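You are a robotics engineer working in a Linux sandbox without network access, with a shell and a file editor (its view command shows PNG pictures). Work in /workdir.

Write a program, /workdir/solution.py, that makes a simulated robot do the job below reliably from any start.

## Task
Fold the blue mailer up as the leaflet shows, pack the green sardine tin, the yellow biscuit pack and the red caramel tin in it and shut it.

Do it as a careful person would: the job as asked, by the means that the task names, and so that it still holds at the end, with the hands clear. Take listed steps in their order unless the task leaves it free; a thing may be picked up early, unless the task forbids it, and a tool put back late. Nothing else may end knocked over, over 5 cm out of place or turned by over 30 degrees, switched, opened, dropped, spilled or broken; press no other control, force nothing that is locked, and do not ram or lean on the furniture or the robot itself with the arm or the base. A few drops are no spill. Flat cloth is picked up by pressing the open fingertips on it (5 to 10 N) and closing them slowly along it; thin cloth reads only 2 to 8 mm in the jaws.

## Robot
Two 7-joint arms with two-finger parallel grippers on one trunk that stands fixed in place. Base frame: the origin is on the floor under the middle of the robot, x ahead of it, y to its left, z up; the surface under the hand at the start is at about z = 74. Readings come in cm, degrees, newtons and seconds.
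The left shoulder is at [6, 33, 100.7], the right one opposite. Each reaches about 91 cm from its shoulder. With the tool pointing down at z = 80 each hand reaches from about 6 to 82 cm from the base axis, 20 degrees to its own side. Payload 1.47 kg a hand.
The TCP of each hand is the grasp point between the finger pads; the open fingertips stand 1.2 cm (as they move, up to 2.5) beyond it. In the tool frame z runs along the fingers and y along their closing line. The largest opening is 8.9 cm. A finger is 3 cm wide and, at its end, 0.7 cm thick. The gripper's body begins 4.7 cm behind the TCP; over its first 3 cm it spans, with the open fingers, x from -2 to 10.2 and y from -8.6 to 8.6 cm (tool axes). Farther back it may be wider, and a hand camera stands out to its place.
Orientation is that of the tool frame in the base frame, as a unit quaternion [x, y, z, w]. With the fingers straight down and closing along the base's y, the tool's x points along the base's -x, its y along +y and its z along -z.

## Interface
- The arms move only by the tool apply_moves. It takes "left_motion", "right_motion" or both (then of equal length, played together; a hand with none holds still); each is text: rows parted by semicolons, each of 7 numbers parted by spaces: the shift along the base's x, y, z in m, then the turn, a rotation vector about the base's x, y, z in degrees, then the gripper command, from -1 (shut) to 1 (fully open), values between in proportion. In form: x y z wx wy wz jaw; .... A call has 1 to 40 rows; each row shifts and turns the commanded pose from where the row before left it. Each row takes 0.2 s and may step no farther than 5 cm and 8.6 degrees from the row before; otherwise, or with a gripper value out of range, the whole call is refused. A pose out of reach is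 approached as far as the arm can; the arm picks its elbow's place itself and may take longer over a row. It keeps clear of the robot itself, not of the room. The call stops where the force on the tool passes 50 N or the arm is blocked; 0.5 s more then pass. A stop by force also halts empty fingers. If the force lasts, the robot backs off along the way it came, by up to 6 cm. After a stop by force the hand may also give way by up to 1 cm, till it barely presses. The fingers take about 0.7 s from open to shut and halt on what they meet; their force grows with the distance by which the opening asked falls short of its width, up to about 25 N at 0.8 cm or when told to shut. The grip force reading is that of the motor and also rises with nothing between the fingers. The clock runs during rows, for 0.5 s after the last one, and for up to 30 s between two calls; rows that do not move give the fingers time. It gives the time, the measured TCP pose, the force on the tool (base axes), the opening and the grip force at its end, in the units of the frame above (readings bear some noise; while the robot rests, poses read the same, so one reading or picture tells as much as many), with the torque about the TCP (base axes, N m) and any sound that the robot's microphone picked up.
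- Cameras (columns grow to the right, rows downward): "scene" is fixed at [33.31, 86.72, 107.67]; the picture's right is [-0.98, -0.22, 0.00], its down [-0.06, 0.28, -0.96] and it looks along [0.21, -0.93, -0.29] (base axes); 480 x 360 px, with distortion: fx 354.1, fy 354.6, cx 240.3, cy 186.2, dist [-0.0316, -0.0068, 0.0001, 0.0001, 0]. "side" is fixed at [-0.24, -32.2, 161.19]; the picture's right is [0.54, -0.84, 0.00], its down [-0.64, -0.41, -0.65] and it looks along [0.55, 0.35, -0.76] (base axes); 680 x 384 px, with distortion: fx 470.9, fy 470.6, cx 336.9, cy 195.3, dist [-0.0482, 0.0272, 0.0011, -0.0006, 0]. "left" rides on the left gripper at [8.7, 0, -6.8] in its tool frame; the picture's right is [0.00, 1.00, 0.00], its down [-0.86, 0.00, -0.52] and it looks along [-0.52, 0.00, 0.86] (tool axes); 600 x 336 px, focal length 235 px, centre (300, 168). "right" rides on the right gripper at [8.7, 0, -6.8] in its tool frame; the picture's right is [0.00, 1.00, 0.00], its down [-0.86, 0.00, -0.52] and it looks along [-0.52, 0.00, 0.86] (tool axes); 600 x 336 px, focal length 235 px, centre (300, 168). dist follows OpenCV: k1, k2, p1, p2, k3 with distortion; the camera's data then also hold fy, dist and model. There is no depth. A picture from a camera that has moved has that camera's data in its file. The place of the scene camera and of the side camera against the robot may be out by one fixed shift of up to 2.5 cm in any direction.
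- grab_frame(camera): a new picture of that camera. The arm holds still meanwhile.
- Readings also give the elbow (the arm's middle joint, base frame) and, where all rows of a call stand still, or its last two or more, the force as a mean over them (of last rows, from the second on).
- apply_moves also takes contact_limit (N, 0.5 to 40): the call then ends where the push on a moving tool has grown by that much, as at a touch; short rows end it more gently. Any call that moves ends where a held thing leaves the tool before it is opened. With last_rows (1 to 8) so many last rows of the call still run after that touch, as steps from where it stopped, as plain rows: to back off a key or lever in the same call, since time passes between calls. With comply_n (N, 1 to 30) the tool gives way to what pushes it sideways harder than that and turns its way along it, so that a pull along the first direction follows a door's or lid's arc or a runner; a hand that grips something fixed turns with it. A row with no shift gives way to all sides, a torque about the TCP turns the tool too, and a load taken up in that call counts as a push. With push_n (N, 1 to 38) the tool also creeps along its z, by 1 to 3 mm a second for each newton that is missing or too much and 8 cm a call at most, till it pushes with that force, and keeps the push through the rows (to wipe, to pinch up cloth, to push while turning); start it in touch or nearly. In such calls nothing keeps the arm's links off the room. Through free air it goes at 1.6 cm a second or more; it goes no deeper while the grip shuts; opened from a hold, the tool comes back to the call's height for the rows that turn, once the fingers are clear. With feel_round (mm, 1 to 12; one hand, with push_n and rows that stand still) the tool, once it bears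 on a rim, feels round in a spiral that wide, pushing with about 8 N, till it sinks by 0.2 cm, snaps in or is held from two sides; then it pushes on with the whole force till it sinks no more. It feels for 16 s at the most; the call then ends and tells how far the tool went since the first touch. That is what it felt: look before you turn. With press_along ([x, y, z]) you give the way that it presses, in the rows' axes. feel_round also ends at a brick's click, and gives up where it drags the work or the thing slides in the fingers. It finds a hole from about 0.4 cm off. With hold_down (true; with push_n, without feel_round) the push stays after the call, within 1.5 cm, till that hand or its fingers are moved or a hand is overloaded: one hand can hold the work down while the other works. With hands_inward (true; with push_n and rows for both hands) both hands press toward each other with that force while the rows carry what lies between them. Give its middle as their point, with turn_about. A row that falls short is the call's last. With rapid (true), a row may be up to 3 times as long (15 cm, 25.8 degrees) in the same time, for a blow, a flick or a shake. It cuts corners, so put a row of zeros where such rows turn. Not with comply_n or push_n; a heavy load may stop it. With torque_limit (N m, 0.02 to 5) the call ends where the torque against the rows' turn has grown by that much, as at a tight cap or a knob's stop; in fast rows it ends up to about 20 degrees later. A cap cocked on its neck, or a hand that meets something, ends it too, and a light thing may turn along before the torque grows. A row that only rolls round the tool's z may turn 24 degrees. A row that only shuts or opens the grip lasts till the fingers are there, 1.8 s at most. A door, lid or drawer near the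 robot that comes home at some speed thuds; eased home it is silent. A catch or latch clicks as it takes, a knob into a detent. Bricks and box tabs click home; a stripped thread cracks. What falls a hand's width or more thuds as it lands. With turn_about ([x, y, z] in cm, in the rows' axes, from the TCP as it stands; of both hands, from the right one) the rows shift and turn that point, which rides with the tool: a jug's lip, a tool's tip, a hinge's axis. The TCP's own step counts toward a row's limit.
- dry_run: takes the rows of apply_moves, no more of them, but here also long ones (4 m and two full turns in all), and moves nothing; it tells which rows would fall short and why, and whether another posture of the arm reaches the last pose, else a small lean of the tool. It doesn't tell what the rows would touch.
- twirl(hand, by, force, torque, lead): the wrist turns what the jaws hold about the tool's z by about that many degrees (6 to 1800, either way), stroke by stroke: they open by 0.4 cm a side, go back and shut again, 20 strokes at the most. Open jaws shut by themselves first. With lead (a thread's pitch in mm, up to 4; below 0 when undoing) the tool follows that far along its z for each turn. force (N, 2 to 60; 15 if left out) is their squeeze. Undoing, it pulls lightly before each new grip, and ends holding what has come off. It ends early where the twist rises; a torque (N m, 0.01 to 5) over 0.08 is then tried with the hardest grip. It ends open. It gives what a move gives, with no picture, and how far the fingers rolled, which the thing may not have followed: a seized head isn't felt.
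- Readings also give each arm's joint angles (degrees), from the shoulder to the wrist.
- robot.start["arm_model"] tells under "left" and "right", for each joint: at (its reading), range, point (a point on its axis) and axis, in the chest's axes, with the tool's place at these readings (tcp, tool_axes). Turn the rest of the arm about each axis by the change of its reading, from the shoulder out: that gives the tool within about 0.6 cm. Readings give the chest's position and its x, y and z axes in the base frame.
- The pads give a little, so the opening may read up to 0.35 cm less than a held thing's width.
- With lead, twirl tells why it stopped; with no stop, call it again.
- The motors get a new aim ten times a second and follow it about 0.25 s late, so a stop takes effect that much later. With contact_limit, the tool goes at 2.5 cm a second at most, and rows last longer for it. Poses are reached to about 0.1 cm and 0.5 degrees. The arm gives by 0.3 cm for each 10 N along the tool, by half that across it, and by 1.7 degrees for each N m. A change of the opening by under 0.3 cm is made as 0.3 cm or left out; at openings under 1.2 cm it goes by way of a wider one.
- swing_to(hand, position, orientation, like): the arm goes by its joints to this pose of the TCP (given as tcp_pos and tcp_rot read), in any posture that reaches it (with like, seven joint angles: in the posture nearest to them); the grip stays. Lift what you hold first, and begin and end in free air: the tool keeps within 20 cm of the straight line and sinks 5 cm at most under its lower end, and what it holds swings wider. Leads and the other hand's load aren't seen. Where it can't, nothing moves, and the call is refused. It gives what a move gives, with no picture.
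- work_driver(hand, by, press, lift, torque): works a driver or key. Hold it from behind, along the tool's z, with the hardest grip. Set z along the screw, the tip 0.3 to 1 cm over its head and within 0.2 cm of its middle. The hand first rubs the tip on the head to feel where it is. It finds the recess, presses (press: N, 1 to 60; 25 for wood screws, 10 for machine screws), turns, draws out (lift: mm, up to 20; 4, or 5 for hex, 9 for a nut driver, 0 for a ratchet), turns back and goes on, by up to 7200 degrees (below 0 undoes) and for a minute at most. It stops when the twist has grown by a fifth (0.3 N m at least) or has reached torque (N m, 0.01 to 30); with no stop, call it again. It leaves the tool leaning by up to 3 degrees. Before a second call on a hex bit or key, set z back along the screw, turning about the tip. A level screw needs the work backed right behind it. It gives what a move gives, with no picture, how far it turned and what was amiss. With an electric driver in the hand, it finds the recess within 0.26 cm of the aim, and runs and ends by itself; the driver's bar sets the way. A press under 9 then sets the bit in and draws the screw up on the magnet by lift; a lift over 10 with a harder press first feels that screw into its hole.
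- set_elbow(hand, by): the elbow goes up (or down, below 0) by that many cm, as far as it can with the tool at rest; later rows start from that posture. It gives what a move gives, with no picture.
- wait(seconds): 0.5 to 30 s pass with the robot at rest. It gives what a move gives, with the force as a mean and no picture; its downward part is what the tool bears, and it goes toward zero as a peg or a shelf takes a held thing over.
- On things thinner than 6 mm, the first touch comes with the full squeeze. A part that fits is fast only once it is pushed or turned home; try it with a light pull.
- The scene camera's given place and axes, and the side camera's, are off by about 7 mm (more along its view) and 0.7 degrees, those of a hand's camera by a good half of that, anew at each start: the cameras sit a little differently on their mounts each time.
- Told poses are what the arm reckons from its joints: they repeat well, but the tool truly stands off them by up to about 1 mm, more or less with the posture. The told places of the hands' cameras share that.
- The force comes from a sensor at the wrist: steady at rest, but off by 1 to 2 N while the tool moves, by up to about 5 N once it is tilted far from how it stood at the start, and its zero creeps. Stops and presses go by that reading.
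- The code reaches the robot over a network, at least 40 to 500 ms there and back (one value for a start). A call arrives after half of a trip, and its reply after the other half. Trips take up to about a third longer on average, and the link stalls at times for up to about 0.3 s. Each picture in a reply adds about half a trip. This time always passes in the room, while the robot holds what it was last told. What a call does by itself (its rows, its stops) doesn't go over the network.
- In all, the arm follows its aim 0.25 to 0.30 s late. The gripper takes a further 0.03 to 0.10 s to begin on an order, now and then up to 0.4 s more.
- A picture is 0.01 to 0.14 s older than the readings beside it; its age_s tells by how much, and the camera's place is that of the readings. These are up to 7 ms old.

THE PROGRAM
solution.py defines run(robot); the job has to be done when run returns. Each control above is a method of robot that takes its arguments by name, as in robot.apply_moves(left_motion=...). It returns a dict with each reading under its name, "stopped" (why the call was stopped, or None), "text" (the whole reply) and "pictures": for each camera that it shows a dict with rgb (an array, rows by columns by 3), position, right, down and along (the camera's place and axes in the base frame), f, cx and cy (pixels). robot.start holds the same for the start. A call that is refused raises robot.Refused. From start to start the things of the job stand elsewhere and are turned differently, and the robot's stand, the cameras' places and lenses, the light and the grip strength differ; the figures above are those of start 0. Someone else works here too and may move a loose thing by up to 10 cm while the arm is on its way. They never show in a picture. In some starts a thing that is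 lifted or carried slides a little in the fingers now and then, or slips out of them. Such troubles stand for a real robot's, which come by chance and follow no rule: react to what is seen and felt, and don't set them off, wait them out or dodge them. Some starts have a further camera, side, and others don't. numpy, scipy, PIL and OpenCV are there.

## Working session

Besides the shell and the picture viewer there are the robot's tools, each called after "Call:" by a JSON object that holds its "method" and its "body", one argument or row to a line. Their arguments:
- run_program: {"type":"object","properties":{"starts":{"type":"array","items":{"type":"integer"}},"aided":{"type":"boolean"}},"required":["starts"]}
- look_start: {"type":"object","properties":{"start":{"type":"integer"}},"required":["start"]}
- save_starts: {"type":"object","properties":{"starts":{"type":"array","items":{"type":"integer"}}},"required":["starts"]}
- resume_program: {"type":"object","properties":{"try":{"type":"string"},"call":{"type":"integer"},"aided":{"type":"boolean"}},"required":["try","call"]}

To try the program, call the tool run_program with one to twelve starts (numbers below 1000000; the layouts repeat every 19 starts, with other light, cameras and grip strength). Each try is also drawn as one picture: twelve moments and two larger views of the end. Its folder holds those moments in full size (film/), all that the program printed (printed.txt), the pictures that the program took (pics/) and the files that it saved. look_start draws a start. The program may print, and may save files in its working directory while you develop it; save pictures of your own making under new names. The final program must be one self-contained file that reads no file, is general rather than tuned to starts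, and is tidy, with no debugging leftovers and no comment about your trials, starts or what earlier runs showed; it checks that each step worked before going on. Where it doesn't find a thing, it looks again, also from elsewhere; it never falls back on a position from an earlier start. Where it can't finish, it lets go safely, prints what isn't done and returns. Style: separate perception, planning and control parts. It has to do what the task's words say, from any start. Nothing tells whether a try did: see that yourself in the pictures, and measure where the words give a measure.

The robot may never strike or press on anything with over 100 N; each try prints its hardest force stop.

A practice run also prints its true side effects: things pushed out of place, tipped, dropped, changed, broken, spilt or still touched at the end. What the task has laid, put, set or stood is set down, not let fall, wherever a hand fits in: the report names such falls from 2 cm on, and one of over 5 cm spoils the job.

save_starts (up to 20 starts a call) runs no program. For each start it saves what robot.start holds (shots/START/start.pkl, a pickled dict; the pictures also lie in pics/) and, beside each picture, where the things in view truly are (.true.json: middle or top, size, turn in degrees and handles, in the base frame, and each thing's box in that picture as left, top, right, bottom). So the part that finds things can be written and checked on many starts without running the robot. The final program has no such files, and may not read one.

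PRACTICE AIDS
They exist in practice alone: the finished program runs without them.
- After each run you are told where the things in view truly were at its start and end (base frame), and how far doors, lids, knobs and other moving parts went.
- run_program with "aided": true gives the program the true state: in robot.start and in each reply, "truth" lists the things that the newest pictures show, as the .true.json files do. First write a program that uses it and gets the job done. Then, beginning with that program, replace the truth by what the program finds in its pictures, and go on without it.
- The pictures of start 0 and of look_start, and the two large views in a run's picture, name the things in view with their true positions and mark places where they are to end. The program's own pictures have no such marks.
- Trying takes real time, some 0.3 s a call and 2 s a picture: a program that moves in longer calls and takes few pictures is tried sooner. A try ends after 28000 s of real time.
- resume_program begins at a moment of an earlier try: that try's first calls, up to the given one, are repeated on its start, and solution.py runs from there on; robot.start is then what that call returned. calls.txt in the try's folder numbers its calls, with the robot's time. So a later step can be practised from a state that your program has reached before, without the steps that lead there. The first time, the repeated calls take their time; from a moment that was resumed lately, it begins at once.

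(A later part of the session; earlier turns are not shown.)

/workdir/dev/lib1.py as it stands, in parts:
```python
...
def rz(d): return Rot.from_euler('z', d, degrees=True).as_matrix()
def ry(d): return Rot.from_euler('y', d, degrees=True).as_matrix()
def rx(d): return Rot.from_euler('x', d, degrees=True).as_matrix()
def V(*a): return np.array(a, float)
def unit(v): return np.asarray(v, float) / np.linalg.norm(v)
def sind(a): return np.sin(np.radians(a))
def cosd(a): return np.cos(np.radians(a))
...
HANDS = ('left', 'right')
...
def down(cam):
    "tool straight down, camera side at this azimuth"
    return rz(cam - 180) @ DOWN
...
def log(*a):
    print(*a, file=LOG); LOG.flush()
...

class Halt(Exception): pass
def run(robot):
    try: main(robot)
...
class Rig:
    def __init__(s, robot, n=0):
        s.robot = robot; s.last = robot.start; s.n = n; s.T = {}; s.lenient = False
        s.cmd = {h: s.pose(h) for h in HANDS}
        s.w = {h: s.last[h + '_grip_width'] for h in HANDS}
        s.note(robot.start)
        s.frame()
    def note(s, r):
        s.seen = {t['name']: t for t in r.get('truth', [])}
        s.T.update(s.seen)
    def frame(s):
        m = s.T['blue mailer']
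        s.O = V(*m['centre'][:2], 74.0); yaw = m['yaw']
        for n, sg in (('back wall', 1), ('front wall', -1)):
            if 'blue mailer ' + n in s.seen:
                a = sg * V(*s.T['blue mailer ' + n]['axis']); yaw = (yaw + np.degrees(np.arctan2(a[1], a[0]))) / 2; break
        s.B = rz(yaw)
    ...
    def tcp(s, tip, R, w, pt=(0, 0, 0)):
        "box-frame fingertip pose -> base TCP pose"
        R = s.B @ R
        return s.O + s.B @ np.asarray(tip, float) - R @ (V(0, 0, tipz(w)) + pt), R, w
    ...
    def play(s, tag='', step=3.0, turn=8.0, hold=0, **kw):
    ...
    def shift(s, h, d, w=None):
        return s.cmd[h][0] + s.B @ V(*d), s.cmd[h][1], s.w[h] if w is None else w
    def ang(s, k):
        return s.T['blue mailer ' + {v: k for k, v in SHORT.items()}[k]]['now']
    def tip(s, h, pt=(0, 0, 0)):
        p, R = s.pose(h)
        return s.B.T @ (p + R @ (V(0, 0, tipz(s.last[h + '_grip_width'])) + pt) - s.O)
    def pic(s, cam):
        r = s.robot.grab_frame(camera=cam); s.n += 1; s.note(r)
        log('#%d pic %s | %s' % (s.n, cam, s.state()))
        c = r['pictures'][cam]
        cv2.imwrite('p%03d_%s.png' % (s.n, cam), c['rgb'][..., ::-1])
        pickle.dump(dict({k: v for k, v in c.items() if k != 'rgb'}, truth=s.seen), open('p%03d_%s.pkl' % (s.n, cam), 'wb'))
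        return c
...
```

```bash
cd /workdir; cat > dev/kin.py <<'E'

class ArmModel:
    """Forward and inverse kinematics of one arm from the screw axes that the robot reports."""

    def __init__(self, start, hand):
        model = start['arm_model'][hand]
        chest = np.array(start['chest position'], float)
        self.at = np.radians(model['at'])
        self.limits = np.radians(model['range'])
        self.points = np.array(model['point'], float) + chest
        self.axes = np.array([unit(a) for a in model['axis']])
        self.tcp = np.array(model['tcp'], float) + chest
        self.tool = Rot.from_matrix(np.array(model['tool_axes'], float).T).as_matrix()

    def forward(self, q):
        """Tool position and rotation, and each joint's point and axis, at joint angles q (radians)."""
        turns = Rot.from_rotvec(self.axes * (q - self.at)[:, None]).as_matrix()
        R, t = np.eye(3), np.zeros(3)
        points, axes = np.empty((7, 3)), np.empty((7, 3))
        for i in range(7):
            points[i], axes[i] = R @ self.points[i] + t, R @ self.axes[i]
            R = R @ turns[i]
            t = points[i] - R @ self.points[i]
        return R @ self.tcp + t, R @ self.tool, points, axes

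    def solve(self, q, p, R, rounds=12):
        """Joint angles near q that give the pose, and what is left of the error (cm)."""
        for _ in range(rounds):
            here, turned, points, axes = self.forward(q)
            error = np.r_[p - here, 20 * Rot.from_matrix(R @ turned.T).as_rotvec()]
            if np.linalg.norm(error) < 0.05:
                break
            J = np.c_[np.cross(axes, here - points), 20 * axes].T
            q = q + J.T @ np.linalg.solve(J @ J.T + 2 * np.eye(6), error)
        return q, np.linalg.norm(error)

    def follow(self, q, poses):
        """Joint angles at the end of a path, and the least margin to a joint's end on the way (degrees)."""
        margin = 180.0
        for p, R in poses:
            q, error = self.solve(q, p, R)
            room = np.degrees(np.minimum(q - self.limits[:, 0], self.limits[:, 1] - q).min())
            margin = min(margin, room, 180.0 if error < 0.3 else -10 * error)
        return q, margin
E
python3 - <<'E'
s=open('/workdir/dev/lib1.py').read()
k=open('/workdir/dev/kin.py').read()
s=s.replace("class Halt",k+"\nclass Halt")
s=s.replace("        s.note(robot.start)\n","""        s.note(robot.start)
        st = robot.start if 'arm_model' in robot.start else pickle.load(open('/workdir/shots/0/start.pkl', 'rb'))
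        s.arm = {h: ArmModel(st, h) for h in HANDS}
""")
s+='''    def route(s, h, goal, lift=0):
        "waypoints to goal, rolling about the tool's z whichever way the wrist allows"
        p0, R0 = s.cmd[h]; p1, R1, w = goal
        z0, z1 = R0[:, 2], R1[:, 2]
        ax = np.cross(z0, z1); sw = ax / (np.linalg.norm(ax) + 1e-9) * np.arctan2(np.linalg.norm(ax), z0 @ z1)
        D = (Rot.from_rotvec(sw).as_matrix() @ R0).T @ R1
        roll = np.degrees(np.arctan2(D[1, 0], D[0, 0]))
        best = None
        for r in (roll, roll - 360 * np.sign(roll)):
            n = int(max(1, np.ceil(np.hypot(r, np.degrees(np.linalg.norm(sw))) / 7.9), np.ceil(np.linalg.norm(p1 - p0) / 3)))
            way = [(p0 + (p1 - p0) * t + V(0, 0, lift * np.sin(np.pi * t)), Rot.from_rotvec(sw * t).as_matrix() @ R0 @ rz(r * t), w) for t in np.arange(1, n + 1) / n]
            q, m = s.arm[h].follow(np.radians(s.last[h + '_joint angles']), [x[:2] for x in way[1::2] + way[-1:]])
            sc = min(m, 20) - abs(r) / 1000
            if best is None or sc > best[0]: best = sc, way, q, m
        s.pred = np.degrees(best[2]).round()
        if best[3] < 5: log('   route margin', h, round(best[3], 1), s.pred)
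        return best[1]
'''
open('/workdir/dev/lib1.py','w').write(s)
E
cat dev/lib1.py > solution.py; cat >> solution.py <<'E'

def main(robot):
    g = Rig(robot, 5); t0 = time.time()
    g.play('turn', right=g.route('right', g.tcp((14, -14, 12), down(-90), 0)))
    log(g.pred, g.last['right_joint angles'])
    for name, lean, load, lat in [('a', 0, .5, 0), ('b', -2, .5, 0), ('c', 0, .5, 20), ('d', 2, .8, 0)]:
        g.frame(); w = 0
        RR = rx(lean) @ ry(lat) @ down(-90)
        pt = V(-1.5, 0, 0)
        g.play(name, right=g.tcp((3, -14.8, .7), RR, w, pt), hold=2)
        g.play('touch', right=g.tcp((3, -14.8, -1), RR, w, pt), contact_limit=3, step=.2)
        z = g.tip('right', pt)[2]
        r0 = 7.5 - load
        g.play('load', right=g.tcp((3, -6.65 - r0, z), RR, w, pt), step=.25, hold=1)
        log(g.tip('right', pt))
        def at(a): return g.tcp((3, -6.65 - r0 * cosd(a), z + r0 * sind(a)), RR, w, pt)
        g.play('arc', right=[at(a) for a in range(3, 19, 3)])
        if g.ang('F') > 5: g.play('arc', right=[at(a) for a in range(21, 40, 3)])
        g.play('back', right=g.shift('right', (0, -2.5, 0)), step=.5, hold=2)
        if g.ang('F') > 5: break
    g.pic('right')
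E
```

```text
(no output)
```

Call:
{"method": "resume_program", "body": {
  "try": "008_start7",
  "call": 5,
  "aided": true
}}

```text
start 7: the program ran to its end; ended at 68 s after 22 calls; force stops 0; side effects: gift mailer is still touched; picture: runs/013_start7/film.png
truly, at the start (base frame, cm): blue mailer middle [53.8, 21.2, 74.1], turned -96.0 degrees; green sardine tin middle [47.0, -22.1, 76.0], turned -68.0 degrees; blue mailer inside top [54.2, 21.2, 74.3], turned -96.0 degrees; yellow biscuit pack middle [55.8, -18.5, 76.0], turned -68.0 degrees; red caramel tin middle [64.4, -15.0, 76.0], turned -68.0 degrees; blue mailer front wall middle [43.5, 22.4, 74.1], turned to 0.0 degrees (shut 90.0, open 0.0); blue mailer right front ear middle [42.2, 8.9, 74.1], turned to -0.0 degrees (shut 90.0, open 0.0); goods board middle [56.2, -18.3, 74.5], turned -68.0 degrees; blue mailer right outer wall middle [52.3, 6.7, 74.1], turned to 0.0 degrees (shut 90.0, open 0.0); blue mailer right wall top middle [51.8, 2.7, 74.1], turned to 0.0 degrees (shut 90.0, open 0.0); blue mailer right inner wall middle [51.4, -1.3, 74.1], turned to 0.0 degrees (shut 90.0, open 0.0); blue mailer left front ear middle [45.1, 35.8, 74.1], turned to -0.0 degrees (shut 90.0, open 0.0); blue mailer back wall middle [64.2, 20.1, 74.1], turned to -0.0 degrees (shut 90.0, open 0.0); blue mailer right back ear middle [62.6, 6.7, 74.1], turned to 0.0 degrees (shut 90.0, open 0.0); blue mailer left outer wall middle [55.4, 35.8, 74.1], turned to 0.0 degrees (shut 90.0, open 0.0); blue mailer left wall top middle [55.8, 39.8, 74.1], turned to 0.0 degrees (shut 90.0, open 0.0)
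truly, at the end (base frame, cm): blue mailer middle [54.5, 21.3, 74.1], turned -95.0 degrees; green sardine tin middle [47.0, -22.1, 76.0], turned -68.0 degrees; blue mailer inside top [54.9, 21.3, 74.3], turned -95.0 degrees; yellow biscuit pack middle [55.8, -18.5, 76.0], turned -68.0 degrees; red caramel tin middle [64.4, -15.0, 76.0], turned -68.0 degrees; blue mailer left outer wall middle [55.7, 35.9, 74.2], turned to 0.0 degrees (shut 90.0, open 0.0); blue mailer front wall middle [44.1, 22.2, 74.2], turned to 0.0 degrees (shut 90.0, open 0.0); blue mailer back wall middle [64.9, 20.4, 74.2], turned to 0.0 degrees (shut 90.0, open 0.0); blue mailer left back ear middle [65.9, 33.9, 74.2], turned to 0.0 degrees (shut 90.0, open 0.0); blue mailer left wall top middle [56.1, 39.9, 74.2], turned to -0.0 degrees (shut 90.0, open 0.0); blue mailer left front ear middle [45.4, 35.6, 74.2], turned to 0.0 degrees (shut 90.0, open 0.0); blue mailer right front ear middle [43.1, 8.7, 74.2], turned to 0.0 degrees (shut 90.0, open 0.0); blue mailer left inner wall middle [56.4, 43.9, 74.2], turned to -0.0 degrees (shut 90.0, open 0.0); blue mailer left lid wing middle [76.2, 32.0, 74.2], turned to 0.0 degrees (shut 90.0, open 0.0); blue mailer lid middle [75.1, 19.6, 74.2], turned to -0.0 degrees (shut 90.0, open 0.0); blue mailer right outer wall middle [53.2, 6.8, 74.2], turned to 0.0 degrees (shut 90.0, open 0.0)
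truly, parts that move: blue mailer front wall turns from 90 (shut) to 0 (open) degrees: 0 at the start, 0 to 0.2 on the way, 0 at the end; blue mailer right front ear turns from 90 (shut) to 0 (open) degrees: -0 at the start, -0 to -0 on the way, 0 at the end; blue mailer right outer wall turns from 90 (shut) to 0 (open) degrees: 0 at the start, 0 to 0 on the way, 0 at the end; blue mailer right wall top turns from 90 (shut) to 0 (open) degrees: 0 at the start, 0 to 0 on the way, 0 at the end; blue mailer right inner wall turns from 90 (shut) to 0 (open) degrees: 0 at the start, 0 to 0 on the way, 0 at the end; blue mailer left front ear turns from 90 (shut) to 0 (open) degrees: -0 at the start, -0 to -0 on the way, 0 at the end; blue mailer back wall turns from 90 (shut) to 0 (open) degrees: -0 at the start, -0 to -0 on the way, 0 at the end; blue mailer right back ear turns from 90 (shut) to 0 (open) degrees: 0 at the start, 0 to 0 on the way, 0 at the end
```

```bash
cd /workdir; ./L
```

```text
#6 turn t=24 r:(14.2,-14.1,12.1) e(.19,-.09,.07) f(-.1,-.0,.2) l:f(0,-7,25) | box=(53.8,21.2,74.1) y-96 t0 
[ 50. 16. 2. 111. -1. 53. -121.] [50.4, 15.8, 1.9, 111.0, -0.6, 53.2, -121.3]
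#7 a t=26 r:(3.2,-16.3,.8) e(.17,.01,.05) f(-.1,.2,.1) l:f(1,-7,25) | box=(53.9,21.2,74.1) y-96 t0 
#8 touch t=29 r:(3.2,-16.3,-.2) e(.19,-.02,.84) f(.2,.2,.3) l:f(1,-7,24) | ["stopped in row 8 (right hand): TOUCH"]
#9 load t=31 r:(3.0,-15.5,-.2) e(-.05,-.32,.00) f(1.0,-4.5,1.2) l:f(0,-5,24) | 
[ 2.95540388 -13.99151561 -0.16743416]
#10 arc t=33 r:(3.0,-14.8,2.0) e(.01,.05,.01) f(.2,-.1,-.1) l:f(1,-4,25) | box=(54.0,21.3,74.1) y-96 t0 
#11 back t=36 r:(3.0,-17.3,2.0) e(.05,.02,-.04) f(.1,-.1,.3) l:f(1,-4,25) | 
#12 b t=37 r:(3.0,-16.3,.8) e(.05,-.01,.02) f(.0,-.2,.0) l:f(1,-4,25) | 
#13 touch t=39 r:(3.0,-16.3,-.1) e(.02,-.04,.83) f(.0,-.4,-.1) l:f(1,-4,25) | ["stopped in row 7 (right hand): TOUCH"]
#14 load t=41 r:(3.0,-15.6,-.1) e(-.04,-.42,.00) f(2.2,-5.7,1.9) l:f(1,-3,24) | 
[ 2.96476373 -14.0912318 -0.17659535]
#15 arc t=44 r:(2.9,-14.7,2.1) e(-.08,.06,.02) f(.1,-.2,.3) l:f(1,-3,24) | box=(54.1,21.3,74.1) y-96 t0 
#16 back t=46 r:(3.0,-17.3,2.0) e(-.02,.01,-.00) f(.2,.4,.2) l:f(1,-3,24) | 
#17 c t=48 r:(3.0,-16.2,.7) e(-.00,.05,.03) f(.1,-.7,.4) l:f(1,-3,25) | 
#18 touch t=50 r:(3.0,-16.2,.0) e(-.01,.07,1.00) f(-.4,.1,.7) l:f(1,-3,25) | ["stopped in row 6 (right hand): TOUCH"]
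#19 load t=52 r:(3.0,-15.6,.0) e(-.03,-.42,-.01) f(.2,-4.8,1.5) l:f(1,-3,24) | 
[ 2.95605822e+00 -1.40800228e+01 3.72627248e-04]
#20 arc t=54 r:(3.0,-14.8,2.1) e(-.01,.02,-.07) f(-.2,-.4,.4) l:f(1,-3,25) | box=(54.2,21.3,74.1) y-96 t0 
#21 back t=57 r:(3.0,-17.3,2.1) e(-.05,-.02,-.03) f(-.2,.1,.3) l:f(1,-3,24) | 
#22 d t=59 r:(3.0,-16.3,.6) e(.02,.01,-.06) f(.1,-.2,.0) l:f(1,-3,25) | 
#23 touch t=61 r:(3.0,-16.3,-.1) e(.03,-.03,.92) f(-.1,.1,.3) l:f(1,-3,25) | ["stopped in row 6 (right hand): TOUCH"]
#24 load t=63 r:(2.9,-15.5,-.1) e(-.07,-.63,.00) f(2.9,-8.9,3.3) l:f(0,-2,24) | box=(54.3,21.3,74.1) y-95 t0 
[ 2.93496618 -14.01340843 -0.10527045]
#25 arc t=65 r:(3.0,-14.5,1.9) e(-.03,.06,-.06) f(-.1,.1,-.5) l:f(0,-2,25) | box=(54.5,21.3,74.1) y-95 t0 
#26 back t=68 r:(3.0,-17.0,1.9) e(-.06,-.01,.00) f(.2,.0,.0) l:f(0,-2,25) | 
#27 pic right | 
```

```bash
cd /workdir; cat dev/lib1.py > solution.py; cat >> solution.py <<'E'

def main(robot):
    g = Rig(robot, 6); t0 = time.time()
    w = 8.87
    RR = rx(20) @ down(0)
    sg = -np.sign((RR @ V(0, 1, 0))[1]); pt = V(0, sg * 4.435, 1.5 * -1)
    g.play('over', right=[g.tcp((3, -15.5, 6), RR, w, pt), g.tcp((3, -15.5, .15), RR, w, pt)], step=1)
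    g.pic('right')
    def at(a, r): return g.tcp((3, -6.65 - r * cosd(a), .15 + r * sind(a)), rx(20 - max(0, a - 25) * .5) @ down(0), w, pt)
    for a, r in [(0, 7.5), (0, 7.3), (2, 7.3), (4, 7.3), (7, 7.3), (10, 7.3), (15, 7.3), (20, 7.3), (30, 7.3), (30, 9), (20, 9), (10, 9), (10, 7.3), (30, 7.3), (45, 7.3), (60, 7.3), (60, 9), (40, 9)]:
        g.play('arc%d %.1f' % (a, r), right=at(a, r), step=.4, hold=3)
    g.pic('right')
E
```

```text
(no output)
```

Call:
{"method": "resume_program", "body": {
  "try": "005_start13",
  "call": 6,
  "aided": true
}}

```text
start 13: the program ran to its end; ended at 54 s after 21 calls; force stops 0; side effects: gift mailer is still touched; picture: runs/014_start13/film.png
truly, at the start (base frame, cm): blue mailer middle [39.9, 15.7, 74.1], turned -86.0 degrees; green sardine tin middle [55.2, -25.9, 76.0], turned 120.0 degrees; blue mailer inside top [40.3, 15.7, 74.3], turned -86.0 degrees; yellow biscuit pack middle [47.0, -30.7, 76.0], turned 120.0 degrees; red caramel tin middle [38.9, -35.3, 76.0], turned 120.0 degrees; blue mailer back wall middle [50.3, 16.4, 74.1], turned to -0.0 degrees (shut 90.0, open 0.0); blue mailer right back ear middle [51.1, 2.9, 74.1], turned to 0.0 degrees (shut 90.0, open 0.0); blue mailer right outer wall middle [40.9, 1.1, 74.1], turned to 0.0 degrees (shut 90.0, open 0.0); blue mailer front wall middle [29.5, 14.9, 74.1], turned to 0.0 degrees (shut 90.0, open 0.0); blue mailer right wall top middle [41.2, -3.0, 74.1], turned to 0.0 degrees (shut 90.0, open 0.0); blue mailer lid middle [60.5, 17.1, 74.1], turned to -0.0 degrees (shut 90.0, open 0.0); blue mailer left back ear middle [49.2, 29.8, 74.1], turned to 0.0 degrees (shut 90.0, open 0.0); blue mailer left outer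 wall middle [38.9, 30.2, 74.1], turned to 0.0 degrees (shut 90.0, open 0.0); goods board middle [46.5, -30.9, 74.5], turned 120.0 degrees; blue mailer right front ear middle [30.6, 1.5, 74.1], turned to -0.0 degrees (shut 90.0, open 0.0); blue mailer right lid wing middle [61.4, 4.6, 74.1], turned to 0.0 degrees (shut 90.0, open 0.0)
truly, at the end (base frame, cm): blue mailer middle [37.8, 15.3, 74.1], turned -80.0 degrees; green sardine tin middle [55.2, -25.9, 76.0], turned 120.0 degrees; blue mailer inside top [38.2, 15.4, 74.3], turned -80.0 degrees; yellow biscuit pack middle [47.0, -30.7, 76.0], turned 120.0 degrees; red caramel tin middle [38.9, -35.3, 76.0], turned 120.0 degrees; blue mailer front wall middle [27.9, 13.6, 75.7], turned to 25.3 degrees (shut 90.0, open 0.0); blue mailer left outer wall middle [35.4, 29.7, 74.2], turned to 0.4 degrees (shut 90.0, open 0.0); blue mailer left wall top middle [34.7, 33.7, 74.2], turned to -0.0 degrees (shut 90.0, open 0.0); blue mailer left front ear middle [25.8, 26.9, 75.7], turned to 0.0 degrees (shut 90.0, open 0.0); blue mailer left back ear middle [45.7, 30.3, 74.2], turned to 1.3 degrees (shut 90.0, open 0.0); blue mailer right front ear middle [30.3, 0.3, 75.7], turned to 0.0 degrees (shut 90.0, open 0.0); blue mailer left inner wall middle [34.0, 37.7, 74.2], turned to -0.0 degrees (shut 90.0, open 0.0); blue mailer back wall middle [48.1, 17.0, 74.1], turned to 0.0 degrees (shut 90.0, open 0.0); blue mailer right outer wall middle [40.3, 0.9, 74.2], turned to 0.0 degrees (shut 90.0, open 0.0); blue mailer right wall top middle [41.0, -3.1, 74.2], turned to 0.0 degrees (shut 90.0, open 0.0); blue mailer left lid wing middle [56.1, 31.1, 74.2], turned to 1.2 degrees (shut 90.0, open 0.0)
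truly, parts that move: blue mailer back wall turns from 90 (shut) to 0 (open) degrees: -0 at the start, -0 to -0 on the way, 0 at the end; blue mailer right back ear turns from 90 (shut) to 0 (open) degrees: 0 at the start, 0 to 0 on the way, 0 at the end; blue mailer right outer wall turns from 90 (shut) to 0 (open) degrees: 0 at the start, 0 to 0 on the way, 0 at the end; blue mailer front wall turns from 90 (shut) to 0 (open) degrees: 0 at the start, 0 to 55.3 on the way, 25.3 at the end; blue mailer right wall top turns from 90 (shut) to 0 (open) degrees: 0 at the start, 0 to 0 on the way, 0 at the end; blue mailer lid turns from 90 (shut) to 0 (open) degrees: -0 at the start, -0 to -0 on the way, -0 at the end; blue mailer left back ear turns from 90 (shut) to 0 (open) degrees: 0 at the start, 0 to 1.3 on the way, 1.3 at the end; blue mailer left outer wall turns from 90 (shut) to 0 (open) degrees: 0 at the start, 0 to 1 on the way, 0.4 at the end
```

```bash
cd /workdir; ./L
```

```text
#7 over t=20 r:(3.0,-10.8,.2) e(.00,.01,-.09) f(.3,-.2,.2) l:f(-1,4,17) | box=(37.3,15.2,74.1) y-84 t0 
#8 pic right | 
#9 arc0 7.5 t=22 r:(2.9,-9.7,.2) e(-.07,-.20,-.04) f(-.0,-3.2,.2) l:f(-0,5,16) | 
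#10 arc0 7.3 t=23 r:(3.0,-9.6,.2) e(-.03,-.30,-.10) f(1.3,-5.3,.8) l:f(-1,5,17) | box=(37.3,15.2,74.1) y-83 t0 
#11 arc2 7.3 t=25 r:(3.0,-9.5,.3) e(-.00,-.28,-.18) f(1.8,-5.1,-.3) l:f(-1,5,17) | F=1 
#12 arc4 7.3 t=26 r:(3.0,-9.5,.6) e(-.01,-.24,-.18) f(2.0,-4.7,-.2) l:f(-1,5,16) | F=3 box=(37.4,15.2,74.1) y-83 t0 
#13 arc7 7.3 t=28 r:(3.0,-9.5,1.0) e(.01,-.26,-.17) f(1.6,-4.7,-.5) l:f(-1,5,17) | F=6 
#14 arc10 7.3 t=29 r:(3.1,-9.4,1.3) e(.05,-.25,-.20) f(1.4,-3.9,-1.6) l:f(-0,5,16) | F=9 box=(37.4,15.2,74.2) y-83 t0 
#15 arc15 7.3 t=30 r:(3.1,-9.3,1.8) e(.06,-.28,-.31) f(2.9,-5.1,-2.2) l:f(-0,5,16) | F=13 
#16 arc20 7.3 t=32 r:(3.1,-9.1,2.5) e(.10,-.31,-.30) f(2.7,-5.9,-2.0) l:f(-1,5,17) | F=16 lbe=1 lo=1 lw=1 box=(37.5,15.2,74.3) y-83 t1 
#17 arc30 7.3 t=34 r:(3.1,-8.6,3.5) e(.13,-.31,-.26) f(3.0,-5.2,-1.5) l:f(-0,5,16) | F=26 lbe=1 lo=1 lw=1 box=(37.5,15.2,74.3) y-82 t1 
#18 arc30 9.0 t=36 r:(3.0,-9.7,4.5) e(-.02,.02,-.08) f(.4,.1,.6) l:f(-1,5,17) | F=8 lbe=1 lw=1 box=(37.5,15.2,74.1) y-82 t0 
#19 arc20 9.0 t=38 r:(3.0,-10.4,3.2) e(-.01,.03,-.12) f(.4,-.1,.5) l:f(-1,4,18) | F=8 lbe=1 lw=1 
#20 arc10 9.0 t=40 r:(3.0,-10.8,1.7) e(-.03,.05,-.11) f(.4,.1,.7) l:f(-0,4,15) | F=8 lbe=1 lw=1 box=(37.4,15.2,74.1) y-82 t0 
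#21 arc10 7.3 t=42 r:(2.9,-9.4,1.4) e(-.06,-.27,-.10) f(1.5,-4.8,.7) l:f(-0,4,15) | F=8 lbe=1 lw=1 
#22 arc30 7.3 t=45 r:(3.1,-8.6,3.4) e(.08,-.25,-.30) f(2.9,-4.6,-1.1) l:f(-0,4,14) | F=25 lbe=1 lw=1 box=(37.7,15.3,74.2) y-81 t0 
#23 arc45 7.3 t=47 r:(3.1,-7.5,4.4) e(.10,-.28,-.23) f(3.0,-3.9,-.9) l:f(-1,4,15) | F=40 lbe=1 lw=1 box=(37.8,15.3,74.2) y-81 t0 
#24 arc60 7.3 t=49 r:(3.0,-6.1,5.1) e(-.04,-.27,-.05) f(2.8,-5.2,1.9) l:f(-0,4,15) | F=55 lbe=1 box=(37.8,15.3,74.1) y-80 t0 
#25 arc60 9.0 t=51 r:(3.0,-6.6,6.5) e(.00,.07,-.15) f(.3,.1,.1) l:f(-0,4,15) | F=25 lbe=1 lw=1 
#26 arc40 9.0 t=54 r:(2.9,-8.9,5.4) e(-.05,-.05,-.08) f(.4,.2,.3) l:f(-1,4,15) | F=25 lbe=1 lw=1 
#27 pic right | F=25 lbe=1 lw=1
```

```bash
cd /workdir; cat dev/lib1.py > solution.py; cat >> solution.py <<'E'

def main(robot):
    g = Rig(robot, 27); t0 = time.time()
    g.play('up', left=g.shift('left', (0, 0, 1)))
    RL = ry(-30) @ down(180)
    RL = g.B.T @ g.cmd['left'][1]
    g.play('over', left=g.tcp((-7, 3.8, 1.5), RL, 0))
    g.play('press', left=g.tcp((-7, 3.8, 1.), RL, 0), hold=5, push_n=25, hold_down=True, press_along=[0, 0, -1])
    g.frame()
    RR = ry(15) @ down(0); w = 0
    def at(a, gap=0):
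        if a <= 90: y, z = -6.65 - 7.5 * cosd(a) - 1.0, max(.3, 7.5 * sind(a) - 2)
        else: y, z = -6.65 - 5.5 * cosd(a) - .75, 5.5 * sind(a) + .15 + .4 * min(1, (a - 90) / 45) + .2
        return g.tcp((4, y - gap, z), RR, w)
    g.play('over', right=[g.shift('right', (0, -3, 4), 0), g.tcp((4, -17, 6), RR, w), at(25, 1.5)], step=1)
    lo = 25
    for hi, wait in [(90, 0), (90, 30), (120, 0), (150, 0), (175, 0), (175, 30)]:
        g.play('to%d' % hi, right=[at(a) for a in range(lo, hi + 1, 5)], step=.7, hold=3)
        if wait: g.play('wait', right=at(hi), hold=wait)
        lo = {90: 40, 120: 55, 150: 65, 175: 70}[hi]
        mid = int((hi + lo) / 10) * 5
        g.play('half', right=[at(a) for a in range(hi, mid - 1, -5)], step=1, hold=3)
        g.play('back', right=[at(a) for a in range(mid, lo - 1, -5)], step=1, hold=3)
        g.play('wait', right=g.shift('right', (0, 0, 0)), hold=15)
    g.pic('right')
    g.play('wait', right=g.shift('right', (0, 0, 0)), hold=39)
    g.play('wait', right=g.shift('right', (0, 0, 0)), hold=39)
E
```

```text
(no output)
```

Call:
{"method": "resume_program", "body": {
  "try": "014_start13",
  "call": 27,
  "aided": true
}}

```text
start 13: the program ran to its end; ended at 180 s after 33 calls; force stops 0; side effects: gift mailer is still touched; picture: runs/015_start13/film.png
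truly, at the start (base frame, cm): blue mailer middle [39.9, 15.7, 74.1], turned -86.0 degrees; green sardine tin middle [55.2, -25.9, 76.0], turned 120.0 degrees; blue mailer inside top [40.3, 15.7, 74.3], turned -86.0 degrees; yellow biscuit pack middle [47.0, -30.7, 76.0], turned 120.0 degrees; red caramel tin middle [38.9, -35.3, 76.0], turned 120.0 degrees; blue mailer back wall middle [50.3, 16.4, 74.1], turned to -0.0 degrees (shut 90.0, open 0.0); blue mailer right back ear middle [51.1, 2.9, 74.1], turned to 0.0 degrees (shut 90.0, open 0.0); blue mailer right outer wall middle [40.9, 1.1, 74.1], turned to 0.0 degrees (shut 90.0, open 0.0); blue mailer front wall middle [29.5, 14.9, 74.1], turned to 0.0 degrees (shut 90.0, open 0.0); blue mailer right wall top middle [41.2, -3.0, 74.1], turned to 0.0 degrees (shut 90.0, open 0.0); blue mailer lid middle [60.5, 17.1, 74.1], turned to -0.0 degrees (shut 90.0, open 0.0); blue mailer left back ear middle [49.2, 29.8, 74.1], turned to 0.0 degrees (shut 90.0, open 0.0); blue mailer left outer wall middle [38.9, 30.2, 74.1], turned to 0.0 degrees (shut 90.0, open 0.0); goods board middle [46.5, -30.9, 74.5], turned 120.0 degrees; blue mailer right front ear middle [30.6, 1.5, 74.1], turned to -0.0 degrees (shut 90.0, open 0.0); blue mailer right lid wing middle [61.4, 4.6, 74.1], turned to 0.0 degrees (shut 90.0, open 0.0)
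truly, at the end (base frame, cm): blue mailer middle [39.1, 15.2, 74.1], turned -76.0 degrees; green sardine tin middle [55.2, -25.9, 76.0], turned 120.0 degrees; yellow biscuit pack middle [47.0, -30.7, 76.0], turned 120.0 degrees; red caramel tin middle [38.9, -35.3, 76.0], turned 120.0 degrees; blue mailer front wall middle [32.9, 13.7, 77.9], turned to 94.5 degrees (shut 90.0, open 0.0); blue mailer left outer wall middle [35.6, 29.4, 74.2], turned to 0.0 degrees (shut 90.0, open 0.0); blue mailer left back ear middle [45.8, 30.8, 74.2], turned to 1.2 degrees (shut 90.0, open 0.0); blue mailer right front ear middle [34.1, 0.8, 77.9], turned to -39.8 degrees (shut 90.0, open 0.0); blue mailer back wall middle [49.2, 17.7, 74.1], turned to 0.0 degrees (shut 90.0, open 0.0); blue mailer left wall top middle [34.6, 33.3, 74.2], turned to -0.0 degrees (shut 90.0, open 0.0); blue mailer left front ear middle [28.0, 25.6, 77.9], turned to -39.8 degrees (shut 90.0, open 0.0); blue mailer left inner wall middle [33.6, 37.2, 74.2], turned to -0.0 degrees (shut 90.0, open 0.0); blue mailer right outer wall middle [42.6, 1.0, 74.2], turned to -0.0 degrees (shut 90.0, open 0.0); blue mailer left lid wing middle [56.2, 32.4, 74.2], turned to 1.2 degrees (shut 90.0, open 0.0); blue mailer lid middle [59.1, 20.2, 74.1], turned to -0.0 degrees (shut 90.0, open 0.0); blue mailer right wall top middle [43.6, -2.9, 74.2], turned to 0.0 degrees (shut 90.0, open 0.0)
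truly, parts that move: blue mailer back wall turns from 90 (shut) to 0 (open) degrees: -0 at the start, -0 to -0 on the way, 0 at the end; blue mailer right back ear turns from 90 (shut) to 0 (open) degrees: 0 at the start, 0 to 0 on the way, 0 at the end; blue mailer right outer wall turns from 90 (shut) to 0 (open) degrees: 0 at the start, 0 to 0 on the way, -0 at the end; blue mailer front wall turns from 90 (shut) to 0 (open) degrees: 0 at the start, 0 to 159.2 on the way, 94.5 at the end; blue mailer right wall top turns from 90 (shut) to 0 (open) degrees: 0 at the start, 0 to 0 on the way, 0 at the end; blue mailer lid turns from 90 (shut) to 0 (open) degrees: -0 at the start, -0 to -0 on the way, -0 at the end; blue mailer left back ear turns from 90 (shut) to 0 (open) degrees: 0 at the start, 0 to 1.3 on the way, 1.2 at the end; blue mailer left outer wall turns from 90 (shut) to 0 (open) degrees: 0 at the start, 0 to 1 on the way, 0 at the end
```

```bash
cd /workdir; ./L 200
```

```text
#28 up t=55 l:(-8.2,-1.0,1.0) e(-.10,-.61,-.75) f(.0,.7,-.1) | F=25 lbe=1 lw=1 box=(37.7,15.3,74.2) y-80 t0 
#29 over t=56 l:(-7.1,3.1,.8) e(-.11,-.63,-.69) f(.2,-.1,1.4) | F=25 lbe=1 lw=1 box=(37.8,15.3,74.1) y-80 t0 
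#30 press t=58 l:(-7.1,3.1,.8) e(-.09,-.62,-.25) f(-2.1,-9.6,27.2) | F=25 lbe=1 lw=1 
#31 over t=61 r:(4.0,-16.0,1.1) e(-.01,-.04,-.09) f(.1,.2,.6) l:f(-2,-9,25) | F=25 lbe=1 lw=1 
#32 to90 t=66 r:(3.9,-7.8,5.5) e(-.14,-.13,-.00) f(.2,-3.0,2.0) l:f(-2,-3,24) | F=85 lbe=1 lw=1 box=(38.7,15.3,74.1) y-78 t0 
#33 half t=68 r:(3.9,-10.9,4.7) e(-.05,-.08,-.10) f(.1,-.5,.2) l:f(-2,-3,24) | F=60 lbe=1 lw=1 
#34 back t=70 r:(4.0,-13.5,2.8) e(-.04,-.05,-.02) f(.4,.4,.3) l:f(-2,-3,24) | F=42 lbe=1 lw=1 
#35 wait t=74 r:(4.0,-13.5,2.8) e(-.05,-.05,-.02) f(.3,.5,.5) l:f(-2,-3,24) | F=42 lbe=1 lw=1 
#36 to90 t=78 r:(3.9,-7.8,5.5) e(-.07,-.12,.03) f(-.4,-2.3,1.5) l:f(-2,-3,24) | F=85 lbe=1 lw=1 box=(38.7,15.3,74.1) y-77 t0 
#37 wait t=84 r:(4.0,-7.7,5.5) e(-.05,-.08,.03) f(-.3,-2.0,1.8) l:f(-2,-2,24) | F=85 lbe=1 lw=1 box=(38.8,15.3,74.1) y-77 t0 
#38 half t=87 r:(4.0,-10.9,4.7) e(-.04,-.03,-.09) f(.9,-1.4,.9) l:f(-2,-2,24) | F=59 lbe=1 lw=1 
#39 back t=89 r:(4.0,-13.4,2.7) e(.01,.01,-.08) f(.1,.4,.4) l:f(-2,-3,24) | F=48 lbe=1 lw=1 
#40 wait t=93 r:(4.0,-13.4,2.7) e(.01,.02,-.07) f(.1,.3,.6) l:f(-2,-2,24) | F=48 lbe=1 lw=1 
#41 to120 t=98 r:(3.9,-4.7,5.4) e(-.06,-.08,-.02) f(.1,-1.4,2.4) l:f(-1,-4,26) | F=108 lbe=1 lw=1 box=(39.0,15.2,74.1) y-76 t0 
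#42 half t=101 r:(4.0,-8.3,5.4) e(.00,-.01,-.07) f(.3,-.9,.8) l:f(-0,-4,26) | F=78 lbe=1 lw=1 
#43 back t=103 r:(4.0,-12.0,4.1) e(-.01,-.01,-.08) f(.2,.4,.3) l:f(-1,-4,26) | F=56 lbe=1 lw=1 
#44 wait t=107 r:(4.0,-12.0,4.1) e(-.02,.00,-.07) f(.1,.5,.2) l:f(-0,-4,26) | F=56 lbe=1 lw=1 
#45 to150 t=112 r:(3.9,-2.5,3.7) e(-.06,.11,.21) f(.2,-1.7,5.6) l:f(-1,-2,25) | F=134 lbe=1 
#46 half t=116 r:(4.0,-6.0,5.7) e(-.00,.02,-.05) f(.3,-.6,.7) l:f(-1,-2,26) | F=96 lfe=-1 rfe=-1 lbe=1 lw=1 
#47 back t=119 r:(3.9,-10.8,4.7) e(-.06,-.00,-.09) f(.0,.6,.3) l:f(-1,-2,26) | F=70 lfe=-1 rfe=-1 lbe=1 lw=1 box=(39.1,15.2,74.1) y-76 t0 
#48 wait t=122 r:(4.0,-10.9,4.7) e(-.04,-.04,-.08) f(.1,.5,.2) l:f(-1,-2,26) | F=70 lfe=-1 rfe=-1 lbe=1 lw=1 
#49 to175 t=128 r:(3.8,-1.6,2.4) e(-.18,.28,1.15) f(2.5,-3.4,20.7) l:f(-1,-2,25) | F=154 lfe=-53 rfe=-53 lbe=1 
#50 half t=132 r:(4.0,-4.7,5.3) e(-.00,-.03,-.04) f(.6,-.3,1.1) l:f(-1,-2,25) | F=108 lfe=-31 rfe=-31 lbe=1 lw=1 
#51 back t=135 r:(3.9,-10.2,5.0) e(-.06,-.02,-.08) f(.1,.3,.1) l:f(-1,-2,25) | F=83 lfe=-31 rfe=-31 lbe=1 lw=1 
#52 wait t=139 r:(3.9,-10.2,5.0) e(-.06,-.01,-.08) f(.2,.4,.2) l:f(-1,-2,25) | F=83 lfe=-31 rfe=-31 lbe=1 lw=1 
#53 to175 t=145 r:(3.9,-1.7,2.0) e(-.10,.22,.79) f(3.1,-2.5,15.9) l:f(-1,-2,25) | F=159 lfe=-70 rfe=-70 lbe=1 
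#54 wait t=152 r:(3.9,-1.7,2.0) e(-.09,.23,.77) f(2.8,-2.1,15.3) l:f(-1,-2,25) | F=159 lfe=-71 rfe=-71 lbe=1 
#55 half t=155 r:(4.0,-4.7,5.3) e(.01,-.00,-.03) f(.2,-.2,.7) l:f(-1,-2,25) | F=108 lfe=-40 rfe=-40 lbe=1 lw=1 
#56 back t=159 r:(4.0,-10.2,5.0) e(-.03,.01,-.07) f(.5,.3,.2) l:f(-1,-2,25) | F=94 lfe=-40 rfe=-40 lbe=1 lw=1 
#57 wait t=163 r:(4.0,-10.2,5.0) e(-.03,-.02,-.06) f(.1,.5,.3) l:f(-1,-2,25) | F=94 lfe=-40 rfe=-40 lbe=1 lw=1 
#58 pic right | F=94 lfe=-40 rfe=-40 lbe=1 lw=1
#59 wait t=171 r:(4.0,-10.2,5.0) e(-.03,-.02,-.06) f(.2,.5,.2) l:f(-0,-2,25) | F=94 lfe=-40 rfe=-40 lbe=1 lw=1 
#60 wait t=180 r:(4.0,-10.2,5.0) e(-.03,-.02,-.06) f(.3,.4,.1) l:f(-1,-2,25) | F=94 lfe=-40 rfe=-40 lbe=1 lw=1 
```

```bash
cd /workdir; cat dev/lib1.py > solution.py; cat >> solution.py <<'E'

def main(robot):
    g = Rig(robot, 44); t0 = time.time()
    g.B = rz(-80); g.O = V(37.8, 15.3, 74)
    RR = ry(15) @ down(0); w = 0
    def at(a, gap=0):
        if a <= 90: y, z = -6.65 - 7.5 * cosd(a) - 1.0, max(.3, 7.5 * sind(a) - 2)
        else: y, z = -6.65 - 5.5 * cosd(a) - .75, 5.5 * sind(a) + .15 + .4 * min(1, (a - 90) / 45) + .2
        return g.tcp((4, y - gap, z), RR, w)
    lo = 55
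    for hi, wait in [(145, 0), (145, 5), (145, 10), (145, 20), (145, 30), (145, 60)]:
        g.play('to%d' % hi, right=[at(a) for a in range(lo, hi + 1, 15)], step=2)
        while wait > 0:
            robot.wait(seconds=min(30, wait)); wait -= 30; g.n += 1
        g.play('back', right=[at(a) for a in range(hi, lo - 1, -15)], step=2, hold=3)
    log(time.time() - t0)
E
```

```text
(no output)
```

Call:
{"method": "resume_program", "body": {
  "try": "015_start13",
  "call": 44,
  "aided": true
}}

```text
start 13: the program ran to its end; ended at 263 s after 18 calls; force stops 0; side effects: gift mailer is still touched; picture: runs/016_start13/film.png
truly, at the start (base frame, cm): blue mailer middle [39.9, 15.7, 74.1], turned -86.0 degrees; green sardine tin middle [55.2, -25.9, 76.0], turned 120.0 degrees; blue mailer inside top [40.3, 15.7, 74.3], turned -86.0 degrees; yellow biscuit pack middle [47.0, -30.7, 76.0], turned 120.0 degrees; red caramel tin middle [38.9, -35.3, 76.0], turned 120.0 degrees; blue mailer back wall middle [50.3, 16.4, 74.1], turned to -0.0 degrees (shut 90.0, open 0.0); blue mailer right back ear middle [51.1, 2.9, 74.1], turned to 0.0 degrees (shut 90.0, open 0.0); blue mailer right outer wall middle [40.9, 1.1, 74.1], turned to 0.0 degrees (shut 90.0, open 0.0); blue mailer front wall middle [29.5, 14.9, 74.1], turned to 0.0 degrees (shut 90.0, open 0.0); blue mailer right wall top middle [41.2, -3.0, 74.1], turned to 0.0 degrees (shut 90.0, open 0.0); blue mailer lid middle [60.5, 17.1, 74.1], turned to -0.0 degrees (shut 90.0, open 0.0); blue mailer left back ear middle [49.2, 29.8, 74.1], turned to 0.0 degrees (shut 90.0, open 0.0); blue mailer left outer wall middle [38.9, 30.2, 74.1], turned to 0.0 degrees (shut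 90.0, open 0.0); goods board middle [46.5, -30.9, 74.5], turned 120.0 degrees; blue mailer right front ear middle [30.6, 1.5, 74.1], turned to -0.0 degrees (shut 90.0, open 0.0); blue mailer right lid wing middle [61.4, 4.6, 74.1], turned to 0.0 degrees (shut 90.0, open 0.0)
truly, at the end (base frame, cm): blue mailer middle [39.2, 15.2, 74.1], turned -76.0 degrees; green sardine tin middle [55.2, -25.9, 76.0], turned 120.0 degrees; blue mailer inside top [39.6, 15.3, 74.3], turned -76.0 degrees; yellow biscuit pack middle [47.0, -30.7, 76.0], turned 120.0 degrees; red caramel tin middle [38.9, -35.3, 76.0], turned 120.0 degrees; blue mailer front wall middle [31.9, 13.3, 77.8], turned to 76.7 degrees (shut 90.0, open 0.0); blue mailer left outer wall middle [35.6, 29.3, 74.2], turned to 0.0 degrees (shut 90.0, open 0.0); blue mailer left back ear middle [45.8, 30.8, 74.2], turned to 1.2 degrees (shut 90.0, open 0.0); blue mailer back wall middle [49.3, 17.7, 74.1], turned to 0.0 degrees (shut 90.0, open 0.0); blue mailer left wall top middle [34.6, 33.3, 74.2], turned to -0.0 degrees (shut 90.0, open 0.0); blue mailer left front ear middle [28.6, 26.5, 77.7], turned to 0.0 degrees (shut 90.0, open 0.0); blue mailer right front ear middle [35.2, 0.3, 77.7], turned to 0.0 degrees (shut 90.0, open 0.0); blue mailer left inner wall middle [33.6, 37.2, 74.2], turned to -0.0 degrees (shut 90.0, open 0.0); blue mailer left lid wing middle [56.2, 32.4, 74.2], turned to 1.2 degrees (shut 90.0, open 0.0); blue mailer right outer wall middle [42.7, 1.0, 74.2], turned to -0.0 degrees (shut 90.0, open 0.0); blue mailer lid middle [59.2, 20.2, 74.1], turned to -0.0 degrees (shut 90.0, open 0.0)
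truly, parts that move: blue mailer back wall turns from 90 (shut) to 0 (open) degrees: -0 at the start, -0 to -0 on the way, 0 at the end; blue mailer right back ear turns from 90 (shut) to 0 (open) degrees: 0 at the start, 0 to 0 on the way, 0 at the end; blue mailer right outer wall turns from 90 (shut) to 0 (open) degrees: 0 at the start, 0 to 0 on the way, -0 at the end; blue mailer front wall turns from 90 (shut) to 0 (open) degrees: 0 at the start, 0 to 129.6 on the way, 76.7 at the end; blue mailer right wall top turns from 90 (shut) to 0 (open) degrees: 0 at the start, 0 to 0 on the way, 0 at the end; blue mailer lid turns from 90 (shut) to 0 (open) degrees: -0 at the start, -0 to -0 on the way, -0 at the end; blue mailer left back ear turns from 90 (shut) to 0 (open) degrees: 0 at the start, 0 to 1.3 on the way, 1.2 at the end; blue mailer left outer wall turns from 90 (shut) to 0 (open) degrees: 0 at the start, 0 to 0.4 on the way, 0 at the end
```

```bash
cd /workdir; ./L 200
```

```text
#45 to145 t=109 r:(4.0,-2.8,4.1) e(-.01,.09,.20) f(-.0,-1.3,3.8) l:f(-0,-2,24) | F=129 lbe=1 lw=1 box=(39.1,15.2,74.1) y-76 t0 
#46 back t=112 r:(4.0,-12.0,4.2) e(.01,-.04,.01) f(.2,.3,.5) l:f(-0,-2,26) | F=64 lbe=1 lw=1 
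#47 to145 t=114 r:(4.0,-2.9,4.0) e(-.04,.00,.13) f(.4,-1.6,4.0) l:f(-1,-2,26) | F=129 lbe=1 lw=1 
#49 back t=122 r:(4.0,-11.9,4.2) e(.04,.00,.02) f(.4,.5,.2) l:f(-1,-2,25) | F=75 lbe=1 lw=1 
#50 to145 t=124 r:(4.0,-2.9,4.0) e(-.04,-.01,.06) f(.5,-1.9,2.8) l:f(-1,-2,26) | F=129 lbe=1 lw=1 
#52 back t=137 r:(4.0,-11.9,4.1) e(.01,.03,-.02) f(.2,.5,.4) l:f(-1,-2,25) | F=76 lbe=1 lw=1 
#53 to145 t=139 r:(4.0,-2.9,4.0) e(-.03,.03,.12) f(.0,-1.0,3.8) l:f(-1,-2,25) | F=130 lbe=1 lw=1 
#55 back t=162 r:(4.0,-12.0,4.1) e(.01,-.05,-.01) f(.4,.3,.5) l:f(-0,-1,25) | F=77 lbe=1 lw=1 
#56 to145 t=164 r:(4.0,-2.9,4.0) e(-.03,-.04,.11) f(-.9,-1.4,3.1) l:f(0,-2,25) | F=129 lbe=1 lw=1 
#58 back t=197 r:(4.0,-12.0,4.1) e(.00,-.01,.00) f(.2,.6,.3) l:f(-0,-1,25) | F=77 lbe=1 lw=1 
#59 to145 t=199 r:(4.0,-2.9,4.0) e(-.05,-.02,.09) f(-1.3,-1.0,2.5) l:f(-0,-1,25) | F=129 lbe=1 lw=1 
#62 back t=263 r:(4.0,-12.0,4.2) e(-.04,-.04,.05) f(.1,.6,.4) l:f(-0,-1,24) | F=77 lbe=1 lw=1 box=(39.2,15.2,74.1) y-76 t0 
252.03410387039185
```

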